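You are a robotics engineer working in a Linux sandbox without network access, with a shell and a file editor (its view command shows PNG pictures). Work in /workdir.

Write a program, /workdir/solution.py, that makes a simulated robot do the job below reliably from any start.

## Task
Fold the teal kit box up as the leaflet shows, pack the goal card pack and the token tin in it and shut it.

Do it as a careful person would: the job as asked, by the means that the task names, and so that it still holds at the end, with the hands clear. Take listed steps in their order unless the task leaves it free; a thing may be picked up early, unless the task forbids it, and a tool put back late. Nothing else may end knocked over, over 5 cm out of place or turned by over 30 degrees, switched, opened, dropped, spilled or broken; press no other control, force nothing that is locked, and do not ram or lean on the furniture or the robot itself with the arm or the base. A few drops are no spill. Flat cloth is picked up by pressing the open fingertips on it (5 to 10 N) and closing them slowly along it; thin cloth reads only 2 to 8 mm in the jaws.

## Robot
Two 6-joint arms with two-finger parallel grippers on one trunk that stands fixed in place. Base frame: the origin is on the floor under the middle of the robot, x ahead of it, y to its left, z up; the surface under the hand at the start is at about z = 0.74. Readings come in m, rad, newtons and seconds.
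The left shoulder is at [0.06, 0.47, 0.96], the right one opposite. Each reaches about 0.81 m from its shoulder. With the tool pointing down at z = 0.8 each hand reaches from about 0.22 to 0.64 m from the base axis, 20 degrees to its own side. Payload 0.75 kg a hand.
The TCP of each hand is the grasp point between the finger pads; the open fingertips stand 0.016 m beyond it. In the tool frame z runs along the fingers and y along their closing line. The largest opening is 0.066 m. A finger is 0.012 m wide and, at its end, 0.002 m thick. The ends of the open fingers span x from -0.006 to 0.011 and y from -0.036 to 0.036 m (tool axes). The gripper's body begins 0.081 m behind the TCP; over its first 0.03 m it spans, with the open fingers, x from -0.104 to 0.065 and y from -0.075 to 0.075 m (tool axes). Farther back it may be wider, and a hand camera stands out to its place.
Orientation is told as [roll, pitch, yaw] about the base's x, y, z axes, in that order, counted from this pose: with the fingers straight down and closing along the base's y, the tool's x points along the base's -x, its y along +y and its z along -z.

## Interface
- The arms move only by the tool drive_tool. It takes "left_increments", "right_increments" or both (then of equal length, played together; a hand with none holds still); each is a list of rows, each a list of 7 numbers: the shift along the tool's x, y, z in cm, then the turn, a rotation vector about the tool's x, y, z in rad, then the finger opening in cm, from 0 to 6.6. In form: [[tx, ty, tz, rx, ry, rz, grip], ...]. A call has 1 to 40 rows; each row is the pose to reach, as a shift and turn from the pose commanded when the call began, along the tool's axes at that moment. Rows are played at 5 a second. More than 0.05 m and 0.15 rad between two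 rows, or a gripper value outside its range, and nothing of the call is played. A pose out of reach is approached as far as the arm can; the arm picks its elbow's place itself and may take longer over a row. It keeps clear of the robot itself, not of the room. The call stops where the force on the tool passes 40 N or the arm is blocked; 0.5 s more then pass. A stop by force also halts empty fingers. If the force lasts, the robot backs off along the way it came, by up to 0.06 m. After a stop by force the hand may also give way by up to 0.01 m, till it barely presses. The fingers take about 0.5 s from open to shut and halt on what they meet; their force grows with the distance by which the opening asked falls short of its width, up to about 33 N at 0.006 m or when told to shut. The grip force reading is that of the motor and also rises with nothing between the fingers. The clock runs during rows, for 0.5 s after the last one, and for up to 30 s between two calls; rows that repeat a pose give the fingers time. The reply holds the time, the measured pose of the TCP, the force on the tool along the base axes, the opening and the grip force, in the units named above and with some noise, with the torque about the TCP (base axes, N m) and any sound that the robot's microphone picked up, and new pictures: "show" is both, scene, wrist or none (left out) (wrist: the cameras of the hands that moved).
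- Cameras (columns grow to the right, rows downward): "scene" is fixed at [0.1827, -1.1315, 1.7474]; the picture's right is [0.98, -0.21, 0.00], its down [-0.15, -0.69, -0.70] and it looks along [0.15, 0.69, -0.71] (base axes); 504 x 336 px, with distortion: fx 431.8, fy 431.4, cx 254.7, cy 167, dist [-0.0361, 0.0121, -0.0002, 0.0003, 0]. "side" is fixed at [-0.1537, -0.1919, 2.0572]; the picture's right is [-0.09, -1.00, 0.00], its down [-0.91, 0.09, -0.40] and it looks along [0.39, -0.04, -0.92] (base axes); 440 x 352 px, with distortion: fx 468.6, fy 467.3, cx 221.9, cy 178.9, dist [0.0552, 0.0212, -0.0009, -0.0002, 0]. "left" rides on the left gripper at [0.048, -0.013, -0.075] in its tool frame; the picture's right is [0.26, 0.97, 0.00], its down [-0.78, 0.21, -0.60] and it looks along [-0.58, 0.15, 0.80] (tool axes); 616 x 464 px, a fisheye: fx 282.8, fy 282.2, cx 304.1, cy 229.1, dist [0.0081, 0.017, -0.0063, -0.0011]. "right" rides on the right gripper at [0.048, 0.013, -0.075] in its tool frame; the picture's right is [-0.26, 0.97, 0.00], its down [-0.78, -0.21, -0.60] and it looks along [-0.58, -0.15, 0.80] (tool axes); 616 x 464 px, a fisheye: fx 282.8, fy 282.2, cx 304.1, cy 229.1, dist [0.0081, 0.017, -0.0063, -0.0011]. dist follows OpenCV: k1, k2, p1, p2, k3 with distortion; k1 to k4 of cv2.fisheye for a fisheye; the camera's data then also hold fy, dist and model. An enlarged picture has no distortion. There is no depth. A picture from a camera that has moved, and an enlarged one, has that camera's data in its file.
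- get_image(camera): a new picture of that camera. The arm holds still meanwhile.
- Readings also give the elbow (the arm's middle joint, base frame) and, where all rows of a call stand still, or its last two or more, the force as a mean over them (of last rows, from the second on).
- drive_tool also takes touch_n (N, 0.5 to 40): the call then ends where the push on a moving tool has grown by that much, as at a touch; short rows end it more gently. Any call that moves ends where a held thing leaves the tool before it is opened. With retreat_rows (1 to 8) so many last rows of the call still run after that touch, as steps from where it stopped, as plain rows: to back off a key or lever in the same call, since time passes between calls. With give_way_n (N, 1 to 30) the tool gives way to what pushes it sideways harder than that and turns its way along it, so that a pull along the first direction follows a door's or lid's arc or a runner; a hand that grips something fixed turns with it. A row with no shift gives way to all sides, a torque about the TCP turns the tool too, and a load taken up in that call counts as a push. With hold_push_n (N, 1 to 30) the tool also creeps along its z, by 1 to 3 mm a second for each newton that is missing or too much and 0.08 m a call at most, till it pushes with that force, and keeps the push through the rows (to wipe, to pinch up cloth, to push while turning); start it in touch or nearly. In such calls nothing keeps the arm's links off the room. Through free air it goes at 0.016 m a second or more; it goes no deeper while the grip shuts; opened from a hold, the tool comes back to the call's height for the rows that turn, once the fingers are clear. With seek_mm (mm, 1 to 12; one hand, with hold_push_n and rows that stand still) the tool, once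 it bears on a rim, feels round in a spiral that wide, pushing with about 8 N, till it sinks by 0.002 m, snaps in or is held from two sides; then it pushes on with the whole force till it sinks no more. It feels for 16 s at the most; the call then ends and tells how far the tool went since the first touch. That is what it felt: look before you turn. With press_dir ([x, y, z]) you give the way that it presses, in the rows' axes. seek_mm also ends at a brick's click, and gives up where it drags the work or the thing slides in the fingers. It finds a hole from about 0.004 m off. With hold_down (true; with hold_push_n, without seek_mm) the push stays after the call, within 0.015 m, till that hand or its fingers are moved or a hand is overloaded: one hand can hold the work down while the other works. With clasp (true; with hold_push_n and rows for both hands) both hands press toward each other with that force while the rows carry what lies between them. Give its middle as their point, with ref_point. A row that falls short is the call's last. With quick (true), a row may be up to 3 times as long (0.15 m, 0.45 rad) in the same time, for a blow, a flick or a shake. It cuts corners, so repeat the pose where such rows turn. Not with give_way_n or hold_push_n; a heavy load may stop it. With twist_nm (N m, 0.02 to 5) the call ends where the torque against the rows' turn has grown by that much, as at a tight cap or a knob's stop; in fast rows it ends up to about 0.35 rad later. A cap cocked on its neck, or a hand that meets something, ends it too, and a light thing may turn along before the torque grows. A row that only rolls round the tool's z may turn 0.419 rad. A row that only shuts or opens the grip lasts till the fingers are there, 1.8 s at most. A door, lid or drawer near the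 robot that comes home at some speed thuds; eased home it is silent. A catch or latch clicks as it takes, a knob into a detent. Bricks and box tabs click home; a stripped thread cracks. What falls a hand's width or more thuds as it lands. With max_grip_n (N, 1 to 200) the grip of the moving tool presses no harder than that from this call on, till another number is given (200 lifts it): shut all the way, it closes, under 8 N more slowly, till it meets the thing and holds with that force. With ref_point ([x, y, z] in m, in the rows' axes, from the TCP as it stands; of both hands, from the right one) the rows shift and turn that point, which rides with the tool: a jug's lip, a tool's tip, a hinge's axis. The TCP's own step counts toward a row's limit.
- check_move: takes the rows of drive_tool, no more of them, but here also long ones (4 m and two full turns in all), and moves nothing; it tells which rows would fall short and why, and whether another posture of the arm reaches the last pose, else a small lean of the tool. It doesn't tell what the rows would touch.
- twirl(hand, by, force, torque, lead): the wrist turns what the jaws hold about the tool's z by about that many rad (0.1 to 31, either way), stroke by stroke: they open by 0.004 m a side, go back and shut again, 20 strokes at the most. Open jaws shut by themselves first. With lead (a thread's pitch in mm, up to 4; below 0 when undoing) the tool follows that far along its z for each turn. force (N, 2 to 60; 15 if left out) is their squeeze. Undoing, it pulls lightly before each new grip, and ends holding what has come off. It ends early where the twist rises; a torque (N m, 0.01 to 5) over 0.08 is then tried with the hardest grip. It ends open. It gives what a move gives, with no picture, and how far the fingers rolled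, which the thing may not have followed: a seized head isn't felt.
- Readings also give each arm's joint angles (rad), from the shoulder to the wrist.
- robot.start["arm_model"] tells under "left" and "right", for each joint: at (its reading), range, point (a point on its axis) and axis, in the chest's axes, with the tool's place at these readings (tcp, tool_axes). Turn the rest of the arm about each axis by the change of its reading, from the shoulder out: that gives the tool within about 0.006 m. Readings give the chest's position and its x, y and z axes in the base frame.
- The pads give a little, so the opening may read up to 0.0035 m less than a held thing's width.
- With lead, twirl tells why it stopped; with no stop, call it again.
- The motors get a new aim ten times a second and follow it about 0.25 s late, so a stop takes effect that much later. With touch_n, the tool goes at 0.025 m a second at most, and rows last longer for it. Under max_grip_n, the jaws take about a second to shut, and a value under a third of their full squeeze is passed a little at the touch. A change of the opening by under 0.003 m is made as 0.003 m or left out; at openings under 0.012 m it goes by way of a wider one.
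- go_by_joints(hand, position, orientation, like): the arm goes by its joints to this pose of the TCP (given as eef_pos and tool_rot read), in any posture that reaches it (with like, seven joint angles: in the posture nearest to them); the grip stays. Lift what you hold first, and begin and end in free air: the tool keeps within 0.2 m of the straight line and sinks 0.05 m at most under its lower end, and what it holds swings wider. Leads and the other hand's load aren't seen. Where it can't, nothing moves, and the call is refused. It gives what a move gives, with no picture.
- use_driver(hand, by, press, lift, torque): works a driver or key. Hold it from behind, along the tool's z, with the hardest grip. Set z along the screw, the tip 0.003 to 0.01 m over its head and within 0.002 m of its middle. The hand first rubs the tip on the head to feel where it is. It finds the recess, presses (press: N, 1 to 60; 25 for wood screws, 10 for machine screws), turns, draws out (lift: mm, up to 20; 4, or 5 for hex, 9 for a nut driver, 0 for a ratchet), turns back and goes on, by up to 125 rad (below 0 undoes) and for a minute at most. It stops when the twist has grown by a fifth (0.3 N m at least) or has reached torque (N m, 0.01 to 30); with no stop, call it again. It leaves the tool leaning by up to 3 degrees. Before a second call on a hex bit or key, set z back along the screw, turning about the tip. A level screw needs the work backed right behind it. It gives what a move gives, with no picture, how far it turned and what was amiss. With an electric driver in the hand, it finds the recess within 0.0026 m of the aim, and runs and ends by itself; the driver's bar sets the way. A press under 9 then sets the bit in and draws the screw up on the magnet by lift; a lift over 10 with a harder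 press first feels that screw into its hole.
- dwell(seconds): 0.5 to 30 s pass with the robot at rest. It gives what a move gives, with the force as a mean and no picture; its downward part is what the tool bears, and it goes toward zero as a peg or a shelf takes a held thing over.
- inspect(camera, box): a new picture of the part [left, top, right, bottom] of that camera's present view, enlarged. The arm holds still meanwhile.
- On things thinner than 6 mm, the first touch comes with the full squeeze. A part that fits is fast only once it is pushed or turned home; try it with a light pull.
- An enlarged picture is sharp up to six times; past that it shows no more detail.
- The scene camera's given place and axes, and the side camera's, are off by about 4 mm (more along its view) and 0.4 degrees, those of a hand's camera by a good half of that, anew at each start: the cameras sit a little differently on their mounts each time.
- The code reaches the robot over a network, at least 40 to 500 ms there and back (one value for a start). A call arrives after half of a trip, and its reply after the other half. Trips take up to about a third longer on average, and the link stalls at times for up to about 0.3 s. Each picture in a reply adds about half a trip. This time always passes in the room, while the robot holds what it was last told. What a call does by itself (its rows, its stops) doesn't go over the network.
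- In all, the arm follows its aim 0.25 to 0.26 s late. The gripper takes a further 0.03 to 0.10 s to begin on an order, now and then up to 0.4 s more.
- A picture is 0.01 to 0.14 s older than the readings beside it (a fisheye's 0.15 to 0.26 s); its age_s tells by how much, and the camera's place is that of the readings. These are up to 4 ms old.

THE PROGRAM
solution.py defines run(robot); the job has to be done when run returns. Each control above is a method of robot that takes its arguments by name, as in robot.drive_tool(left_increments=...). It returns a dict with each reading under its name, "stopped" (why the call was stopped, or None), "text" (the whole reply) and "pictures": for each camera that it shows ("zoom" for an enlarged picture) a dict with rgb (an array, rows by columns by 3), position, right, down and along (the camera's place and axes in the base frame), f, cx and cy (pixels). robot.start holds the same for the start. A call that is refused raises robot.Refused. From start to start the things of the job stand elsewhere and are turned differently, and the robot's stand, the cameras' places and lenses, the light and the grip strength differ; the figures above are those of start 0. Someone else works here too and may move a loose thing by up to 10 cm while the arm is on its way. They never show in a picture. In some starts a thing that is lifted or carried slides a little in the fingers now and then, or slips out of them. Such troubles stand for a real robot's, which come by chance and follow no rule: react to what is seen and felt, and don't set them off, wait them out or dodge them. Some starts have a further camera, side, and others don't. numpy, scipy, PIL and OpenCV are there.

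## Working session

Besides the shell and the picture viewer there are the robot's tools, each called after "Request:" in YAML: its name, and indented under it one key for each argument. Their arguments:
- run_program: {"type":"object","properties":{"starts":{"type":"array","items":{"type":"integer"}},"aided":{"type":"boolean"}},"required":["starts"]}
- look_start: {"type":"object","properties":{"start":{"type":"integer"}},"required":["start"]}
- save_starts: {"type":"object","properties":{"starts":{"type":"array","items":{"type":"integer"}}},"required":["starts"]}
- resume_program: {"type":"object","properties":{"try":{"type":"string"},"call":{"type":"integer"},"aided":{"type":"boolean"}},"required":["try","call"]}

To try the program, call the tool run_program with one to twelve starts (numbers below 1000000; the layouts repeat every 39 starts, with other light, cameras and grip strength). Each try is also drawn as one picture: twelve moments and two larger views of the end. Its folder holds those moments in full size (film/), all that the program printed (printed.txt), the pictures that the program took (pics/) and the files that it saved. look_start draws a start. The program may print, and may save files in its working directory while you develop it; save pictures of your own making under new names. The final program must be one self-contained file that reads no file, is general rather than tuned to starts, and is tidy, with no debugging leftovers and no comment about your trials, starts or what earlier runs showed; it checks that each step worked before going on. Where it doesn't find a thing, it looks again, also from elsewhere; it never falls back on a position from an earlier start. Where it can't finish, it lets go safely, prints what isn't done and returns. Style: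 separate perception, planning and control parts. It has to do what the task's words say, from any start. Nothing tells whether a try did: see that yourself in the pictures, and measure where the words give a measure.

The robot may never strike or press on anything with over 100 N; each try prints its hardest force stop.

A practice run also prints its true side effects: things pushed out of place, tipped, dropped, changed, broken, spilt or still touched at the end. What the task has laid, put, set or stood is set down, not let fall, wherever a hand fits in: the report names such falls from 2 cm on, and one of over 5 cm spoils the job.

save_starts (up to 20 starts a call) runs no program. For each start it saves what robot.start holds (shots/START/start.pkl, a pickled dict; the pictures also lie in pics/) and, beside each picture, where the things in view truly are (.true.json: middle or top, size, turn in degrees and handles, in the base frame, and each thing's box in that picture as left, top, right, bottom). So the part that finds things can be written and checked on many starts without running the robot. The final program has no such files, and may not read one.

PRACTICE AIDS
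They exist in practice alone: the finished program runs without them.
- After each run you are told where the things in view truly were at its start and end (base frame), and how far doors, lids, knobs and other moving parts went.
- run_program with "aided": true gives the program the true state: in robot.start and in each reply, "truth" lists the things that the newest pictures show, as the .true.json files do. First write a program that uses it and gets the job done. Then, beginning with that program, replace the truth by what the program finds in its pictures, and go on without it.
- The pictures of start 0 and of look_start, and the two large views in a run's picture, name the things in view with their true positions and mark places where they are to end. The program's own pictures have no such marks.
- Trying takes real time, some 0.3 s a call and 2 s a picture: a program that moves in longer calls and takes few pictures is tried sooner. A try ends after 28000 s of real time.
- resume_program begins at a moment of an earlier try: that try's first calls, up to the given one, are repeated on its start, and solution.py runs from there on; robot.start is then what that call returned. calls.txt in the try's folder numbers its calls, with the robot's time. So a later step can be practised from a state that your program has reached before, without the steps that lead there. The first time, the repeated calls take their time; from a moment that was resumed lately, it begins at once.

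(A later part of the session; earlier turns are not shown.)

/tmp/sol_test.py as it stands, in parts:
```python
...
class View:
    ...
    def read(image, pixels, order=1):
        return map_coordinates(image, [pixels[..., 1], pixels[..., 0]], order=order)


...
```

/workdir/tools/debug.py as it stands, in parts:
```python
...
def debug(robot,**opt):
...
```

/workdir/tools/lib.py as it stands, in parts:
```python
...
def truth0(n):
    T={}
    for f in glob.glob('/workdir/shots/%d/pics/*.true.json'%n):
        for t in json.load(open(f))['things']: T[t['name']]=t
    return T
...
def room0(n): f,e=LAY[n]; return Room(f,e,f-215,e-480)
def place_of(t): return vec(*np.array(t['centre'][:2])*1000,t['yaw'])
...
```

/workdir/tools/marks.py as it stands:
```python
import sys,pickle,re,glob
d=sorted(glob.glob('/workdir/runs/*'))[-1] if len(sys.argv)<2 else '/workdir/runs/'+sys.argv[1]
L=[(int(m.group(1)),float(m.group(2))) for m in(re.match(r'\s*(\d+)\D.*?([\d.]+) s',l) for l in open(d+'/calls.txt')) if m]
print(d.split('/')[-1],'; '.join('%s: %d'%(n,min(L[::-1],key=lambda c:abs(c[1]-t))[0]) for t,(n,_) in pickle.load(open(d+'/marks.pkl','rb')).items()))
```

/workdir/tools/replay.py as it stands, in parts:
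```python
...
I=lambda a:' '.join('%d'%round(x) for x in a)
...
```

```bash
cd /workdir && grep -A3 -E "(tin|pack) may have moved" runs/09[16]*/out.txt runs/083*/out.txt | grep -E "moved$|now" | cut -c6-140; for s in 9 11 7 18 41 42 49 51 54; do python3 tools/brief.py 096_start$s 1300 | sed -E 's/[NF][bf]e=-?[0-9]+\/-[0-9]+ ?//g; s/hover [0-9]+>[0-9]+ d[0-9]+ //g'; done
```

```text
091_start16/out.txt:Trying again: the goal card pack may have moved
091_start16/out.txt-   now (326 -337 -27) own (-19 -360 0) true (323 -335 -29) z0
091_start19/out.txt:Trying again: the goal card pack may have moved
091_start19/out.txt-   now (519 87 -34) own (212 50 0) true (522 83 149) z0
091_start9/out.txt:Trying again: the goal card pack may have moved
091_start9/out.txt-   now (301 -316 60) own (-58 -320 0) true (305 -317 -120) z0
096_start11/out.txt:Trying again: the goal card pack may have moved
096_start11/out.txt-   now (492 -118 0) own (74 -158 0) true (489 -121 -1) z0
096_start43/out.txt:Trying again: the goal card pack may have moved
096_start43/out.txt-   now (485 -75 1) own (123 -172 0) true (482 -78 2) z0
096_start54/out.txt:Trying again: the goal card pack may have moved
096_start54/out.txt-   now (365 -315 -90) own (59 -354 0) true (358 -316 91) z0
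096_start9/out.txt:Trying again: the goal card pack may have moved
096_start9/out.txt-   now (341 13 10) own (30 -32 0) true (338 17 -173) z26
096_start9/out.txt:Trying again: the goal card pack may have moved
096_start9/out.txt-   now (339 8 6) own (28 -34 0) true (338 15 -173) z25
083_start16/out.txt:Trying again: the goal card pack may have moved
083_start16/out.txt-   now (326 -337 -29) own (-19 -360 0) true (324 -336 -29) z0
083_start9/out.txt:Trying again: the token tin may have moved
096_start9: room 594 326 374 -154 #0 [tlg-6 !(left hand): the held thing left the tool! 196 7] [tlg-15 264 -53] [glg-13 185 -174] [glg-12 !the fingers haven't got the goal card pack alone! 106 -233] [grg6 -118 -416] > lid29 #1 > !(left hand): 40 N! Fs60 Fs82 #2 > Ns55 Nfe=-1/9 > Nfe0/9 Ns76 #3 > Fs73 Fbe86 #4 > Fs82 Ns66 Nbe84 #5 > Fs74 Ffe80 #6 > Ns77 Nfe79 #7 > iw54 #8 > > Ffe94/80 > Ffe80 m-5 ~cc fw89 wt85/81 iw93/97 #9 > Nw93 #10 > Fw92 #11 flap57 #12 > bw49/41 lid20/31 #13 > lid30 [grg12 d(2 19 0) s74 29 -35 z26] [glg12 !the goal card pack may have moved! s70 30 -32 z26] [grg9 !(right hand): 40 N! s71 29 -34 z25] [glg3 !the goal card pack may have moved! s71 28 -34 z25] [grg3 -2 -140] [grg10 s78 26 -1] [tlg6 s78 -38 6] #14 bw87 lid95 DONE t1477
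096_start11: room 698 234 476 -268 #0 > lid29 #1 !the box isn't held down! d(-18 5 -6) Fs65 Fs80 #2 > Ns56 Ns77 #3 Fbe85 #4 > Ns68 Nbe85 #5 Ffe82 #6 > Nfe77 #7 > iw54 #8 > Fs80 > ~cc fw89 wt85 iw93 #9 > d(10 0 5) Nw91 #10 > Fw91 #11 flap54 #12 bw49/41 lid22/32 Nw106/91 #13 > lid31 Nw98/91 [grp5 74 -158] [grg19 !the goal card pack may have moved! 74 -158] [grg10 s79 27 -6] [tlg8 s77 -37 -1] #14 > s76 bw87 lid94 DONE t1035
096_start7: room 698 182 492 -304 #0 > d(14 -7 6) lid29 #1 > !(left hand): 40 N! d(-17 1 -7) Fs49 Ffe3/9 Fs77 +5 Fs80 #2 > d(11 5 7) Ns56 Ns79 #3 Fs76 Fbe86 #4 > Ns70 Nbe87 #5 > Ffe82 #6 > Ns70 Nfe79 #7 > iw54 #8 > Fs85 > ~cc fw89 wt87 iw92 #9 > Nw63 Nw90 #10 > Fw87 #11 flap60 #12 bw47/39 lid20/32 flap68/60 #13 > lid27/31 flap69/60 [grp-17 flap69/60 79 -171] [grg19 flap69/60 30 -3] [tlg9 flap69/60 s77 -37 -2] #14 > !the box may have moved! flap69/60 s77 > flap60 s78 bw87 lid95 DONE t1178
096_start18: room 704 132 474 -358 #0 > lid28 #1 Fs72 +13 Fs82 #2 > d(13 2 8) Ns56 Ns79 #3 Fs76 Fbe87 #4 > Nbe30 Ns71 Nbe82 #5 Ffe81 #6 > Ns71 Nfe78 #7 iw54 #8 > Fs86 > ~cc fw89 wt86 iw92 #9 > Nw62 Nw94 #10 > Fw85 #11 flap62 #12 bw35 lid25/31 #13 > [grp5 50 -260] [grg19 31 -3] [trg14 -38 0] #14 > !the box may have moved! > bw87 lid94 DONE t1095
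096_start41: room 644 228 432 -264 #0 > lid29 #1 !(left hand): 40 N! Fs65 Fs83 #2 > Ns58 > !(right hand): 40 N! d(25 15 5) Ns79 Nfe7/0 #3 > Nfe8/0 Fs73 Fbe84 Nfe9/0 #4 > Fs83 Nfe6/0 Ns69 Nbe85 #5 Fs74 Ffe80 #6 > Ns79 Ns71 Nfe78 #7 > iw53 #8 > > ~cc fw89 wt83 iw95 #9 > d(11 1 5) Nw93 #10 > Fw88 #11 flap55 #12 bw45/36 lid17/32 flap36/55 s77 #13 > !the box may have moved! lid21/32 flap36/55 s78 > lid25/31 flap35/55 s76 [grg2 flap28/55 s70 27 1] [tlg2 flap23/55 s70 -41 5] #14 bw87 lid95 s79 DONE t1068
096_start42: room 642 282 434 -208 #0 [glg-3 222 87] > lid29 #1 > Fs82 #2 > d(12 3 7) Ns56 Ns80 #3 > Fs74 Fbe88 #4 > Ns70 Nbe88 #5 Fs73 Ffe82 #6 > Nfe80 #7 > Fs83 iw55 #8 > > > ~cc fw89 wt83 iw96 #9 > Nw93 #10 > Fw88 #11 flap56 #12 bw39 lid25/30 #13 > [glg9 152 -96] [grg19 s79 25 -4] [tlg10 s77 -39 4] #14 bw87 lid95 DONE t1205
096_start49: room 594 276 380 -216 #0 [grg-10 !the fingers haven't got the goal card pack alone! 156 -240] > lid29 #1 > d(15 -1 8) > Fs77 +5 Fs77 +11 Fs86 #2 > d(10 1 7) Ns57 > !the box may have moved! Ns57 Ns80 #3 > Fbe87 #4 > Ns71 Nbe88 #5 Fs76 Ffe78 #6 > Nfe81 #7 > Fs86 iw55 #8 > > > m3 ! 958.6 left hand out of reach, approached as far as the arm can: row 1 (row 1: the arm would meet the robot's body; short by 0.003 m and 0.017 rad) ~cc fw89 wt86/79 iw93/99 #9 > Nw95 #10 > Fw91 #11 flap60 #12 > bw45/40 lid22/30 flap69/60 #13 > flap68/60 [grg12 flap68/60 140 -138] [grg18 flap68/60 s76 29 3] [tlg10 flap68/60 s76 173 159] [tlg12 flap68/60 s73 -38 3] #14 bw87 lid93 s78 DONE t1478
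096_start51: room 740 288 530 -214 #0 > lid28 #1 Fs79 #2 > d(10 8 8) Ns57 Ns79 #3 > Fbe86 #4 Nbe83 #5 > Ffe81 #6 > Nfe75 #7 > iw53 #8 > Fs80 > ~cc fw89 wt85 iw94 #9 > Nw90 #10 > Fw91 #11 flap52 #12 bw49/43 lid23/31 Nw105/90 #13 > Nw90 [glg11 281 64] [glg13 !the fingers haven't got the goal card pack alone! 217 102] [glg10 28 -9] [trg8 s78 -34 -4] #14 > s77 bw86 lid88 bw87 lid93 DONE t1063
096_start54: room 650 282 444 -216 #0 [grg9 -2 -288] [tlg8 294 69] > lid29 #1 !(left hand): 40 N! d(-23 5 -9) Fs66 Fs82 #2 > !the box may have moved! > Ns57 Ns78 #3 > Fs73 Fbe88 #4 > Fs83 Ns69 Nbe85 #5 Fs74 Ffe75 #6 > Ns68 Nfe78 #7 > iw54 #8 > > > Ns79 ~cc fw89 wt86/81 iw97 #9 > Nw90 #10 > Fw93 #11 flap60 #12 bw49/44 lid23/30 #13 > [grg18 !the goal card pack may have moved! 59 -354] [grg8 23 -3] [tlg11 217 40] [tlg2 s75 -40 5] #14 bw87 lid95 DONE t1256
```

```bash
cd /workdir && cat tools/seg.py; for s in 41 54 11 42; do echo "== $s"; awk '/fold_side|swing|reach_under|overfold/{print}' runs/096_start$s/trace.txt | head -17 | cut -d' ' -f2- | cut -c1-170; done
```

```text
import sys,re
run,step=sys.argv[1:3]; which=[int(a) for a in sys.argv[3:]]
L=open('/workdir/runs/%s/trace.txt'%run).read().split('\n'); segs=[]; on=False
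for l in L:
    if not l: continue
    n=l.split()[2]
    if n in('attempt','action'): on=False
    elif n==step and not on: on=True; segs.append([])
    if on: segs[-1].append(l)
print(run,step,len(segs))
for k in which:
    print('--',k); prev={}
    for l in segs[k][1:-1]:
        out=[l.split()[0]]
        for m in re.finditer(r'([lr])\(([^)]*)\)e\(([^)]*)\)f\(([^)]*)\)w(\d+) F\(([^)]*)\)g(\d+)',l):
            out.append('%s(%s)e(%s)f(%s)F(%s)'%m.group(1,2,3,4,6) if prev.get(m[1])!=m[2] or abs(int(m[4].split()[2]))<14 else '%s e(%s)F%s'%(m[1],m[3],m[6].split()[2])); prev[m[1]]=m[2]
        print(*out,'STOP'*('STOP' in l))
== 41
105.1 fold_side l(0 140 110)e(0 0 -1)f(0 0 0)w0 F(1 0 3)g25 r(143 -94 110)e(-1 1 -1)f(0 0 0)w65 F(1 1 2)g0
109.1 reach_under l(0 154 7)e(-1 -1 -2)f(0 0 -2)w0 F(2 -1 3)g25
112.5 reach_under r(122 -58 8)e(-1 0 -1)f(0 0 0)w65 F(-5 -7 4)g0
115.1 reach_under l(0 140 75)e(1 1 1)f(0 0 0)w0 F(0 0 -4)g26
119.3 fold_side l(-29 24 2)e(-1 0 -1)f(0 0 -21)w52 F(1 -4 24)g0
120.6 swing r(114 -58 8)e(5 -3 -3)f(-1 0 3)w66 F(11 8 -12)g1 l(-29 24 2)e(-2 0 -1)f(1 0 -21)w52 F(-1 -2 27)g0
121.8 swing r(111 -58 15)e(5 -4 -5)f(-3 0 3)w66 F(12 8 -12)g1 l(-29 24 2)e(-2 -1 -1)f(2 0 -20)w52 F(-2 -1 29)g0
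123.1 swing r(106 -58 22)e(3 -4 -2)f(-6 0 3)w66 F(14 5 -9)g1 l(-29 24 2)e(-2 -1 -1)f(3 0 -17)w52 F(-6 -1 21)g0
124.3 swing r(100 -58 27)e(0 -3 -2)f(-7 1 2)w66 F(13 3 -10)g1 l(-29 24 2)e(-2 0 -1)f(4 -1 -17)w52 F(-5 0 24)g2
125.3 swing r(93 -58 31)e(-12 8 10)f(-7 2 0)w56 F(13 6 -2)g0 l(-29 24 2)e(-2 0 -1)f(4 -1 -17)w53 F(-9 3 27)g3
126.6 swing r(77 -58 31)e(-14 12 13)f(-6 2 -7)w44 F(-1 0 6)g0 l(-29 24 2)e(-2 0 -1)f(3 -1 -15)w52 F(2 0 2)g0 STOP stopped in row 4 (left hand): th
148.9 fold_side l(0 140 110)e(-1 0 -1)f(0 0 0)w0 F(-2 0 2)g26 r(143 -94 110)e(-2 0 0)f(0 0 0)w66 F(1 2 2)g0
152.7 reach_under r(122 -58 8)e(0 -1 -1)f(0 0 0)w66 F(-4 -7 4)g0
156.9 fold_side l(-29 24 2)e(-2 0 -2)f(0 0 -21)w51 F(2 -4 23)g0
158.5 swing r(109 -58 18)e(0 0 0)f(0 0 0)w66 F(6 8 -6)g0 l(-29 24 2)e(-2 0 -2)f(0 0 -21)w51 F(2 -5 23)g0
159.7 swing r(105 -58 24)e(1 0 -1)f(0 0 0)w66 F(6 8 -5)g0 l(-29 24 2)e(-2 0 -2)f(0 0 -21)w51 F(5 -5 23)g0
160.8 swing r(98 -58 28)e(0 0 0)f(-2 0 0)w62 F(5 6 -7)g0 l(-29 24 2)e(-2 0 -2)f(1 0 -21)w51 F(-5 -4 24)g0
== 54
171.3 fold_side l(0 140 110)e(1 0 1)f(0 0 0)w0 F(1 -1 3)g25 r(143 -94 110)e(-1 0 -1)f(0 0 0)w65 F(1 2 2)g0
175.6 reach_under l(0 154 7)e(-1 -1 -3)f(0 0 -2)w0 F(0 0 3)g25
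179.1 reach_under r(122 -58 8)e(-3 -1 -1)f(0 0 0)w65 F(-6 -7 4)g0
181.8 reach_under l(0 140 75)e(2 -1 1)f(0 0 0)w0 F(0 0 -5)g25
186.2 fold_side l(-29 24 2)e(-1 0 0)f(0 0 -21)w52 F(-2 -2 19)g0
187.5 swing r(114 -58 8)e(4 -3 -4)f(-1 0 3)w65 F(12 9 -12)g0 l(-29 24 2)e(-2 0 0)f(1 0 -21)w51 F(-2 -2 25)g0
188.8 swing r(111 -58 15)e(3 -4 -4)f(-3 0 3)w65 F(12 7 -13)g0 l(-29 24 2)e(-2 0 0)f(2 0 -21)w51 F(-2 -2 25)g0
190.2 swing r(106 -58 22)e(0 -3 -2)f(-5 0 3)w65 F(11 2 -10)g0 l(-29 24 2)e(-2 1 0)f(3 0 -21)w52 F(-5 -2 23)g0
191.5 swing r(100 -58 27)e(-1 -3 -3)f(-6 1 2)w65 F(13 4 -9)g0 l(-29 24 2)e(-2 1 -1)f(4 -1 -21)w52 F(-6 0 27)g1
192.6 swing r(93 -58 31)e(-9 6 8)f(-7 2 0)w57 F(13 7 -2)g0 l(-29 24 2)e(-2 1 0)f(4 -1 -19)w53 F(-9 4 30)g3
194.3 swing r(77 -58 31)e(5 0 6)f(-6 2 -6)w46 F(-1 -4 1)g0 l(-29 24 2)e(-2 1 -1)f(3 -1 -15)w52 F(-1 1 4)g1 STOP stopped in row 5 (left hand): th
217.7 fold_side l(0 140 110)e(-1 -1 1)f(0 0 0)w0 F(0 0 2)g25 r(143 -94 110)e(0 -1 0)f(0 0 0)w65 F(1 1 3)g0
221.7 reach_under r(122 -58 8)e(-1 0 -1)f(0 0 0)w65 F(-3 -5 4)g0
226.2 fold_side l(-29 24 2)e(-2 0 -1)f(0 0 -21)w51 F(3 -4 24)g0
227.9 swing r(109 -58 18)e(-1 0 0)f(0 0 0)w65 F(4 7 -7)g0 l(-29 24 2)e(-2 0 -1)f(0 0 -21)w51 F(3 -4 23)g0
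229.2 swing r(104 -58 24)e(0 0 -1)f(0 0 0)w65 F(5 7 -5)g0 l(-29 24 2)e(-2 0 -1)f(0 0 -21)w51 F(3 -3 23)g0
230.3 swing r(98 -58 28)e(0 -1 -1)f(-2 0 0)w63 F(6 6 -7)g0 l(-29 24 2)e(-2 0 -1)f(1 0 -21)w51 F(-2 -4 21)g0
== 11
97.8 fold_side l(0 140 110)e(0 0 0)f(0 0 0)w0 F(0 -1 3)g15 r(143 -94 110)e(-1 -1 -2)f(0 0 0)w66 F(1 -1 3)g0
101.7 reach_under l(0 154 7)e(-1 -1 -2)f(0 0 -2)w0 F(2 -2 4)g15
105.1 reach_under r(122 -58 8)e(-2 1 -1)f(0 0 0)w66 F(-7 -7 3)g0
107.8 reach_under l(0 140 75)e(2 0 0)f(0 0 0)w0 F(1 -1 -5)g15
112.0 fold_side l(-29 24 2)e(0 1 -1)f(0 0 -21)w51 F(1 -3 19)g0
113.3 swing r(114 -58 8)e(4 -2 -2)f(-1 0 3)w66 F(13 8 -11)g0 l(-29 24 2)e(-1 1 -1)f(1 0 -21)w51 F(-2 -1 24)g0
114.5 swing r(111 -58 15)e(3 -4 -3)f(-3 0 3)w66 F(11 6 -12)g0 l(-29 24 2)e(-2 1 -1)f(2 0 -21)w51 F(-2 -1 26)g0
115.7 swing r(106 -58 22)e(1 -3 -2)f(-5 0 3)w66 F(14 6 -10)g0 l(-29 24 2)e(-1 1 -1)f(3 0 -20)w52 F(-1 -1 24)g1
116.8 swing r(100 -58 27)e(0 -3 -1)f(-6 1 1)w66 F(15 4 -10)g0 l(-29 24 2)e(-1 1 -1)f(3 -1 -20)w52 F(-5 2 25)g1
117.8 swing r(93 -58 31)e(-10 7 7)f(-6 2 0)w57 F(14 7 -3)g0 l(-29 24 2)e(-1 1 -1)f(4 -1 -20)w53 F(-1 -1 28)g2
119.4 swing r(77 -58 31)e(1 -1 2)f(-5 2 -6)w45 F(14 7 -1)g0 l(-29 24 2)e(-1 1 0)f(3 -1 -18)w52 F(-7 2 23)g1
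120.6 swing r(69 -58 28)e(9 -6 1)f(-4 2 -8)w45 F(14 6 2)g0 l(-29 24 2)e(-1 1 0)f(2 -1 -18)w52 F(-3 1 24)g2
122.1 swing r(66 -58 26)e(20 -11 0)f(-4 2 -10)w46 F(5 2 0)g0 l(-29 24 2)e(-2 1 -1)f(2 -1 -18)w52 F(-2 0 3)g1
144.0 fold_side l(0 140 110)e(0 0 -2)f(0 0 0)w0 F(-2 1 2)g14 r(143 -94 110)e(-1 0 0)f(0 0 0)w66 F(2 1 3)g0
147.7 reach_under r(122 -58 8)e(-1 0 0)f(0 0 0)w66 F(-4 -7 4)g0
152.0 fold_side l(-29 24 2)e(-2 1 -1)f(0 0 -21)w52 F(3 -4 23)g0
153.6 swing r(110 -58 18)e(-1 0 0)f(0 0 0)w66 F(5 7 -6)g0 l(-29 24 2)e(-2 1 -1)f(0 0 -21)w52 F(2 -3 24)g0
== 42
165.0 fold_side l(0 140 110)e(0 1 -1)f(0 0 0)w0 F(1 -1 3)g19 r(143 -94 110)e(-1 0 0)f(0 0 0)w65 F(0 0 4)g0
169.5 reach_under l(0 154 7)e(-1 0 -2)f(0 0 -2)w0 F(0 -1 4)g19
173.2 reach_under r(122 -58 8)e(0 -1 0)f(0 0 0)w65 F(-4 -6 5)g0
176.0 reach_under l(0 140 75)e(1 0 1)f(0 0 0)w0 F(0 0 -5)g19
180.5 fold_side l(-29 24 2)e(0 2 -1)f(0 0 -21)w52 F(6 -3 23)g0
182.0 swing r(114 -58 8)e(7 -2 -3)f(-1 0 3)w65 F(10 7 -10)g0 l(-29 24 2)e(-1 2 -1)f(1 0 -21)w52 F(2 -3 23)g0
183.5 swing r(111 -58 15)e(5 -3 -2)f(-4 -1 4)w65 F(10 6 -11)g0 l(-29 24 2)e(-1 2 -1)f(2 0 -21)w52 F(1 -4 25)g0
185.0 swing r(106 -58 22)e(1 -1 -1)f(-5 0 3)w65 F(10 4 -7)g0 l(-29 24 2)e(-1 2 -1)f(3 0 -21)w52 F(0 -3 25)g0
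186.5 swing r(100 -58 27)e(-1 -1 1)f(-7 0 2)w65 F(13 2 -5)g0 l(-29 24 2)e(-1 2 -1)f(4 0 -21)w52 F(-5 0 23)g0
187.8 swing r(93 -58 31)e(-9 3 5)f(-7 1 0)w56 F(11 6 -3)g0 l(-29 24 2)e(-1 2 -1)f(4 0 -21)w52 F(-7 1 23)g1
189.7 swing r(77 -58 31)e(2 -2 1)f(-6 1 -5)w46 F(12 3 0)g0 l(-29 24 2)e(-1 2 -1)f(4 -1 -21)w52 F(-6 2 27)g0
191.2 swing r(69 -58 28)e(4 -3 1)f(-5 2 -8)w46 F(9 3 0)g0 l(-29 24 2)e(-1 2 -1)f(3 -1 -19)w52 F(-2 0 22)g0
192.5 swing r(66 -58 26)e(0 -2 2)f(-5 2 -10)w45 F(8 5 3)g0 l(-29 24 2)e(-1 2 -1)f(3 -1 -19)w52 F(-1 1 25)g1
193.8 swing r(63 -58 24)e(2 -2 1)f(-4 2 -13)w43 F(4 -3 19)g0 l(-29 24 2)e(-1 2 -1)f(2 -1 -18)w52 F(-2 1 22)g1
195.1 swing r(61 -58 21)e(6 -2 2)f(-3 2 -14)w43 F(7 2 19)g0 l(-29 24 2)e(-1 2 -2)f(2 -1 -18)w52 F(-1 0 19)g1
196.2 swing r(61 -58 21)e(6 -2 2)f(-3 2 -14)w43 F(6 1 20)g0 l(-29 24 2)e(-1 2 -1)f(2 -1 -18)w52 F(-1 1 19)g1
199.7 overfold r(98 -58 52)e(-2 0 0)f(0 0 0)w62 F(-4 -7 2)g0 l(-29 24 2)e(-1 2 -2)f(0 0 -18)w52 F(0 -1 18)g1
```

```bash
cd /workdir && python3 tools/marks.py 096_start41 | head -c 600; echo; for s in 42; do echo "== $s"; awk '/fold_side|swing|reach_under|overfold/{print}' runs/096_start$s/trace.txt | sed -n '19,52p' | cut -d' ' -f2- | cut -c1-170; done; cat > solution.py <<'EOF'
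exec(open('/workdir/tools/debug.py').read())
def run(robot): debug(robot,resume='096',first=once,camera='right left',forces=0)
EOF
```

```text
096_start41 0 crease the lid: 12; 0 act: 21; 1 act: 28; 1 act: 47; 2 raise the near side: 65; 2 act: 71; 2 act: 99; 3 turn in the far back ear: 118; 3 act: 124; 4 turn in the near back ear: 142; 4 act: 148; 5 act: 166; 6 turn in the near front ear: 182; 6 act: 188; 7 crease the inner wall: 204; 7 act: 210; 8 lock the front wall: 219; 8 act: 231; 9 turn in the near wing: 266; 9 act: 272; 10 turn in the far wing: 289; 10 act: 295; 11 act: 310; 12 act: 324; 13 pack the box: 337; 13 shift: 352; 13 shift: 361; 14 act: 371

== 42
241.9 fold_side l(0 140 110)e(-1 1 0)f(0 0 0)w0 F(1 -1 3)g20 r(-143 -94 110)e(0 2 2)f(0 0 0)w65 F(5 2 -3)g0
246.4 reach_under l(0 154 7)e(-2 0 -4)f(0 0 -2)w0 F(-1 -2 3)g19
250.2 reach_under r(-122 -58 8)e(0 1 1)f(0 0 0)w65 F(-3 -2 3)g0
253.1 reach_under l(0 140 75)e(1 -2 1)f(0 0 0)w0 F(0 0 -5)g20
257.5 fold_side l(29 24 2)e(-1 0 -1)f(0 0 -21)w52 F(0 1 20)g0
259.0 swing r(-114 -58 8)e(-8 2 -2)f(1 0 3)w65 F(-16 -9 9)g0 l(29 24 2)e(0 0 -1)f(-1 0 -21)w52 F(2 -2 21)g0
260.5 swing r(-111 -58 15)e(-6 1 -8)f(5 1 2)w65 F(-7 -3 -14)g0 l(29 24 2)e(0 0 -1)f(-3 -1 -21)w52 F(7 -5 21)g0
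261.6 swing r(-111 -58 15)e(-3 0 -6)f(5 0 5)w65 F(-10 -2 -14)g0 l(29 24 2)e(0 0 -1)f(-3 0 -21)w52 F(8 -9 22)g0
262.7 swing r(-111 -58 15)e(3 -4 -4)f(7 -1 7)w65 F(-9 -2 -13)g0 l(29 24 2)e(2 1 0)f(-4 1 -21)w52 F(10 -10 21)g1
264.2 swing r(-106 -58 22)e(10 -9 -3)f(8 -2 5)w65 F(-8 -1 -13)g0 l(29 24 2)e(3 2 0)f(-5 1 -21)w53 F(12 -9 20)g1
265.6 swing r(-100 -58 27)e(7 -10 -7)f(7 -2 2)w65 F(-7 1 -14)g0 l(29 24 2)e(3 2 0)f(-4 1 -20)w53 F(9 -7 19)g2
266.9 swing r(-93 -58 31)e(1 -9 -8)f(5 -2 0)w58 F(-11 -1 -1)g3 l(29 24 2)e(3 3 0)f(-3 1 -20)w53 F(7 -5 18)g1
268.6 swing r(-85 -58 32)e(-4 -9 -11)f(4 -1 -1)w49 F(-15 -6 1)g3 l(29 24 2)e(4 5 0)f(-2 1 -20)w53 F(5 1 20)g2
270.2 swing r(-77 -58 31)e(-5 0 -6)f(4 1 -2)w46 F(-11 -3 4)g1 l(29 24 2)e(4 6 -1)f(-2 0 -20)w53 F(2 6 21)g2
271.7 swing r(-69 -58 28)e(-11 5 -5)f(2 1 -3)w46 F(-17 -5 7)g0 l(29 24 2)e(4 6 -1)f(-1 0 -20)w53 F(1 2 24)g1
273.0 swing r(-66 -58 26)e(-14 9 -8)f(3 1 -4)w46 F(-19 -5 8)g0 l(29 24 2)e(5 6 -1)f(-2 0 -20)w53 F(3 3 22)g2
274.3 swing r(-63 -58 24)e(-17 11 -8)f(2 0 -3)w46 F(-18 -4 8)g0 l(29 24 2)e(6 6 -1)f(-1 0 -20)w53 F(3 -3 21)g2
275.6 swing r(-61 -58 21)e(-14 10 -6)f(1 -2 -2)w46 F(-16 -2 6)g0 l(29 24 2)e(7 7 -1)f(0 1 -20)w52 F(3 -2 21)g1
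276.7 swing r(-61 -58 21)e(-14 10 -6)f(1 -2 -2)w46 F(-18 -3 7)g0 l(29 24 2)e(8 8 -1)f(0 1 -20)w52 F(3 -2 22)g0
280.2 overfold r(-98 -58 52)e(0 0 0)f(0 0 0)w63 F(6 2 -6)g0 l(29 24 2)e(8 8 -1)f(0 0 -20)w52 F(0 3 24)g0
283.1 fold_side l(29 24 92)e(-1 -3 2)f(0 0 0)w52 F(0 -1 -5)g0 r(-125 -58 110)e(1 0 2)f(0 0 0)w63 F(7 3 -6)g0
295.4 fold_side l(0 140 110)e(1 1 -1)f(0 0 0)w0 F(1 -1 4)g19 r(-143 -94 110)e(-4 3 0)f(0 0 0)w65 F(1 1 3)g0
299.6 reach_under r(-122 -58 8)e(0 1 1)f(0 0 0)w65 F(-5 -1 4)g0
304.1 fold_side l(29 24 2)e(0 3 -1)f(0 0 -21)w51 F(1 -5 20)g0
305.8 swing r(-112 -58 14)e(-1 3 2)f(0 0 0)w65 F(-1 0 -5)g0 l(29 24 2)e(0 3 -1)f(0 0 -21)w51 F(2 -4 20)g0
307.4 swing r(-107 -58 21)e(-1 1 -1)f(0 0 -1)w65 F(0 0 -6)g0 l(29 24 2)e(-1 3 -1)f(0 0 -21)w52 F(-1 4 20)g0
308.9 swing r(-101 -58 27)e(0 1 -2)f(2 -1 0)w65 F(-3 0 -8)g0 l(29 24 2)e(0 3 -1)f(-1 0 -21)w52 F(1 2 23)g0
310.2 swing r(-93 -58 30)e(0 0 -3)f(3 -1 0)w56 F(-11 0 3)g0 l(29 24 2)e(0 3 -1)f(-2 1 -21)w52 F(2 0 24)g0
311.7 swing r(-85 -58 32)e(-4 2 -5)f(3 -2 -1)w48 F(-15 -1 6)g0 l(29 24 2)e(0 3 -1)f(-2 1 -21)w52 F(0 3 24)g0
313.2 swing r(-77 -58 31)e(-7 5 -3)f(2 -2 -1)w44 F(-17 -1 7)g0 l(29 24 2)e(0 3 0)f(-1 1 -21)w52 F(0 4 26)g0
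314.3 swing r(-77 -58 31)e(-6 4 -4)f(3 -2 -2)w44 F(-12 0 6)g0 l(29 24 2)e(0 3 0)f(-2 1 -20)w52 F(2 0 24)g0
315.8 swing r(-69 -58 28)e(1 -5 -1)f(3 -2 -3)w44 F(-16 -4 11)g0 l(29 24 2)e(1 4 -1)f(-2 1 -20)w52 F(4 -5 25)g0
317.1 swing r(-66 -58 26)e(-1 -5 -1)f(3 -1 -4)w44 F(-19 -5 16)g0 l(29 24 2)e(1 4 -1)f(-2 1 -20)w52 F(1 3 20)g0
318.3 swing r(-63 -58 24)e(-1 -5 1)f(3 0 -5)w43 F(-26 -10 23)g0 l(29 24 2)e(2 5 -1)f(-2 0 -20)w52 F(3 0 26)g0
```

```bash
cd /workdir && cat tools/flow.py; cat tools/par.sh; cat tools/brief.py | head -30; cat > /tmp/t.py <<'EOF'
exec(open('/workdir/tools/replay.py').read())
for n in range(20):
    T=truth0(n); R=room0(n); o=vec(R.far,R.end,0)
    print(n,R.far,R.end,*['(%s)'%I(place_of(T[k])-o) for k in('teal kit box',PACK.name,TIN.name)],I(place_of(T['teal kit box'])[:2]))
EOF
python3 /tmp/t.py
```

```text
"""planner flow with ideal execution"""
exec(open('/workdir/tools/lib.py').read()); exec(open('/workdir/tools/fake.py').read())
import os
I=lambda a:' '.join('%d'%round(x) for x in a)
for n in map(int,sys.argv[1:]):
    J=Job(Fake(n)); J.room=room0(n); P=J.planner=Planner(J.room); J.box=Box(place_of(truth0(n)['teal kit box'])); J.things={t.name:t for t in things0(n)}; out=[]; t0=time.time(); rng=np.random.default_rng(n)
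    def slide_box(place,options=None):
        holds,place=P.box_move(options or holds_on_box(J.box),J.box,place,J.loose_things())
        sw=carried(J.box.moved((0,0,0)).outline()[::2],between_places(J.box.place,place,10)[1:]); d=min([99]+[t.distance(sw).min() for t in J.loose_things()]); dr=J.room.clearance(sw).min()+12
        m=min(Demand.of_hold(h,J.box,dragging(J.box,h,place)).margins(between_places(J.box.place,place,20),J.room,J.loose_things()).min() for h in holds)
        if os.environ.get('H') and m<0:
            for h in holds:
                D=Demand.of_hold(h,J.box,dragging(J.box,h,place)); pa=between_places(J.box.place,place,30); tn=about(2,pa[:,2])[:,None]
                print(' ',I(J.box.place),'>',I(place),h.hand,I(h.way.at),h.way.axes[:,2].round(1),'reach',I(np.min([reach_margin(k,carried(t,pa),tn@a).min(1) for k,(t,a) in D.poses.items()],0)),'| body',I(body_clearance(carried(D.commanded,pa)).min(1)),'| room',I(J.room.clearance(carried(D.cloud,pa)).min(1)),'| th',I(D.among(np.full(len(pa),50.),pa,J.loose_things())))
        out.append('>'+('(sw%d)'%d if d<3 else '')+('(RM%d)'%dr if dr<8 else '')+('(h%d)'%m if m<2 else '')); b=J.box.moved(place+rng.normal(0,1,3)*(2,2,.7)); J.things.update({t.name:t.riding(J.box,b) for t in J.things.values() if J.packed(t)}); J.box=b; return True
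    def shift_thing(x):
        m=P.on_the_way(x.thing,x.hold,Demand.of_hold(x.hold,x.thing),x.place,J.box,J.others(x.thing)); out.append('[%s%s%s%s%s]'%(x.thing.name[0],x.hold.hand[0],'P'*(not x.hold.grips)+'%d'%tilt(x.hold),'m%d'%m if m<3 else '','' if x.base else ' '+I(x.place[:2]/10))); J.things[x.thing.name]=x.thing.moved(x.place,x.base)
    _st=shift_thing
    def shift_thing(x):
        D=Demand.of_hold(x.hold,x.thing); path=P.route(x.thing.place,x.place,J.box,J.others(x.thing))[::2,:3]
        if os.environ.get('V') and x.base: print(' box',I(J.box.place),x.thing.name[0],I(x.thing.place),'own',I(J.box.to_own(x.thing.origin)[:2]),'>',I(x.place),'z',x.hold.way.axes[:,2].round(2),'\n   room',I(D.margins(path,J.room)),'| walls',I(D.among(np.full(len(path),50.),path,[Walls(J.box,50)])),'| thing',I(J.room.clearance(carried(x.thing.moved((0,0,0)).outline(),path)).min(1)))
        _st(x)
    J.slide_box,J.shift_thing=slide_box,shift_thing
    try:
        for i,st in enumerate(STAGES):
            if st.goals:
                J.prepare(STAGES[i:]); m=P.margin(st,J.box.place,J.loose_things())
                out.append(' %d%s'%(i,':m%d'%m if m<8 else '')); J.box=st.expected(J.box)
            else: out.append(' pack'); J.pack(STAGES[i:])
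    except Trouble as e: out.append('FAIL '+str(e))
    print(n,''.join(out),'%.0fs'%(time.time()-t0),flush=True)
export OMP_NUM_THREADS=1 OPENBLAS_NUM_THREADS=1; (python $1 0 1 2 3 4 5 6 7 8 9 > /tmp/a.txt 2>&1 & python $1 10 11 12 13 14 15 16 17 18 19 > /tmp/b.txt 2>&1; wait); cat /tmp/a.txt /tmp/b.txt
"""compact logs: brief.py RUN [width]"""
import sys,glob,re
for d in sorted(glob.glob('/workdir/runs/%s_*'%sys.argv[1]) or glob.glob('/workdir/runs/%s'%sys.argv[1]),key=lambda d:int(d.split('start')[1])):
    o=[]
    for l in open(d+'/out.txt'):
        l=l.rstrip()
        if re.match(r'    \d',l) or 'keys' in l: continue
        if m:=re.match(r'(\d+) room (.*) box',l): o.append('room '+m[2])
        elif m:=re.match(r'(\d+) [a-z]',l): o.append('#'+m[1])
        elif m:=re.match(r'\s+\d+ see \((.*)\) moved \((.*)\) true(?:\((.*) z(-?\d+) t(\d+)\))?(.*) s(\d+)',l):
            mv=list(map(int,m[2].split())); e=[int(a)-int(b) for a,b in zip(m[1].split(),(m[3] or m[1]).split())]
            s=('d(%s)'%m[2] if max(map(abs,mv))>9 else '')+('E%s'%e if max(map(abs,e))>8 else '')+('z%st%s'%(m[4],m[5]) if m[4] and(int(m[4])>3 or int(m[5])>1) else '')
            a=[re.sub(r'=(\d+)/(\d+)',lambda k:k[2] if abs(int(k[1])-int(k[2]))<4 else '%s/%s'%k.groups(),x) for x in m[6].split()]
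            o.append(' '.join([s]*bool(s)+a+['s'+m[7]]*(int(m[7])<80)))
        elif 'slide to' in l: o.append('>')
        elif m:=re.match(r'  act m(-?\d+) more (\d+)',l): o.append(('m'+m[1])*(int(m[1])<4)+('+'+m[2])*(m[2]!='0'))
        elif m:=re.match(r'\s+heard \S+ (.*)',l): o.append('~'+m[1].replace('click','c').replace(', ','')[:30])
        elif m:=re.match(r'  (g|t)\w+ .*(left|right) (grip|press) p\d+ .* m(-?\d+)',l): o.append('[%s%s%s%s'%(m[1],m[2][0],m[3][0],m[4]))
        elif m:=re.match(r'   now \((.*)\) own \((\S+ \S+).*?\)(?: true \((.*)\) z(-?\d+))?',l):
            e=max(abs(int(a)-int(b)) for a,b in zip(m[1].split()[:2],(m[3] or m[1]).split()[:2])); o.append(m[2]+(' E%d'%e)*(e>8)+(' z%s'%m[4])*(m[4] is not None and int(m[4])>4)+']')
        elif l.startswith('Trying'): o.append('!'+re.sub(r'stopped in row \d+ |the force on the tool passed its limit at | \(the readings.*|;.*','',l[14:])[:70]+'!')
        elif m:=re.match(r't (\d+) wall (\d+)',l): o.append('t'+m[1])
        else: o.append(l.strip()[:200])
    print(d.split('/')[-1]+':',' '.join(x for x in o if x)[:int(sys.argv[2]) if sys.argv[2:] else 1500])
0 640 225 (-314 -330 -3) (-86 -344 -78) (-113 -200 -111) 326 -105
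1 650 245 (-362 -272 -25) (-95 -368 -167) (-134 -141 133) 288 -27
2 645 225 (-325 -191 -37) (-74 -351 -87) (-98 -229 -156) 320 34
3 670 280 (-341 -277 -13) (-157 -301 -144) (-143 -146 -116) 329 3
4 600 280 (-309 -269 30) (-118 -358 2) (-144 -155 -113) 291 11
5 590 285 (-339 -267 -11) (-105 -347 -56) (-147 -193 -137) 251 18
6 705 210 (-377 -383 25) (-81 -320 -146) (-121 -139 -53) 328 -173
7 700 180 (-313 -279 33) (-71 -247 -169) (-154 -135 108) 387 -99
8 595 290 (-332 -298 6) (-119 -345 15) (-132 -177 23) 263 -8
9 595 345 (-316 -229 17) (-77 -325 -123) (-158 -145 -169) 279 116
10 600 280 (-291 -198 16) (-96 -304 -100) (-76 -193 121) 309 82
11 690 220 (-345 -277 25) (-92 -319 -1) (-123 -169 -147) 345 -57
12 730 270 (-295 -267 23) (-106 -121 -155) (-110 -369 -45) 435 3
13 650 210 (-332 -247 -9) (-78 -111 31) (-121 -275 79) 318 -37
14 645 340 (-355 -361 -39) (-100 -279 -17) (-116 -127 48) 290 -21
15 650 275 (-347 -307 12) (-124 -345 84) (-173 -82 107) 303 -32
16 595 335 (-332 -337 32) (-110 -315 -40) (-115 -146 50) 263 -2
17 700 220 (-347 -292 -14) (-137 -369 -30) (-91 -266 -105) 353 -72
18 700 140 (-370 -299 16) (-99 -362 -164) (-133 -245 20) 330 -159
19 645 335 (-363 -242 2) (-123 -252 146) (-67 -138 -95) 282 93
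```

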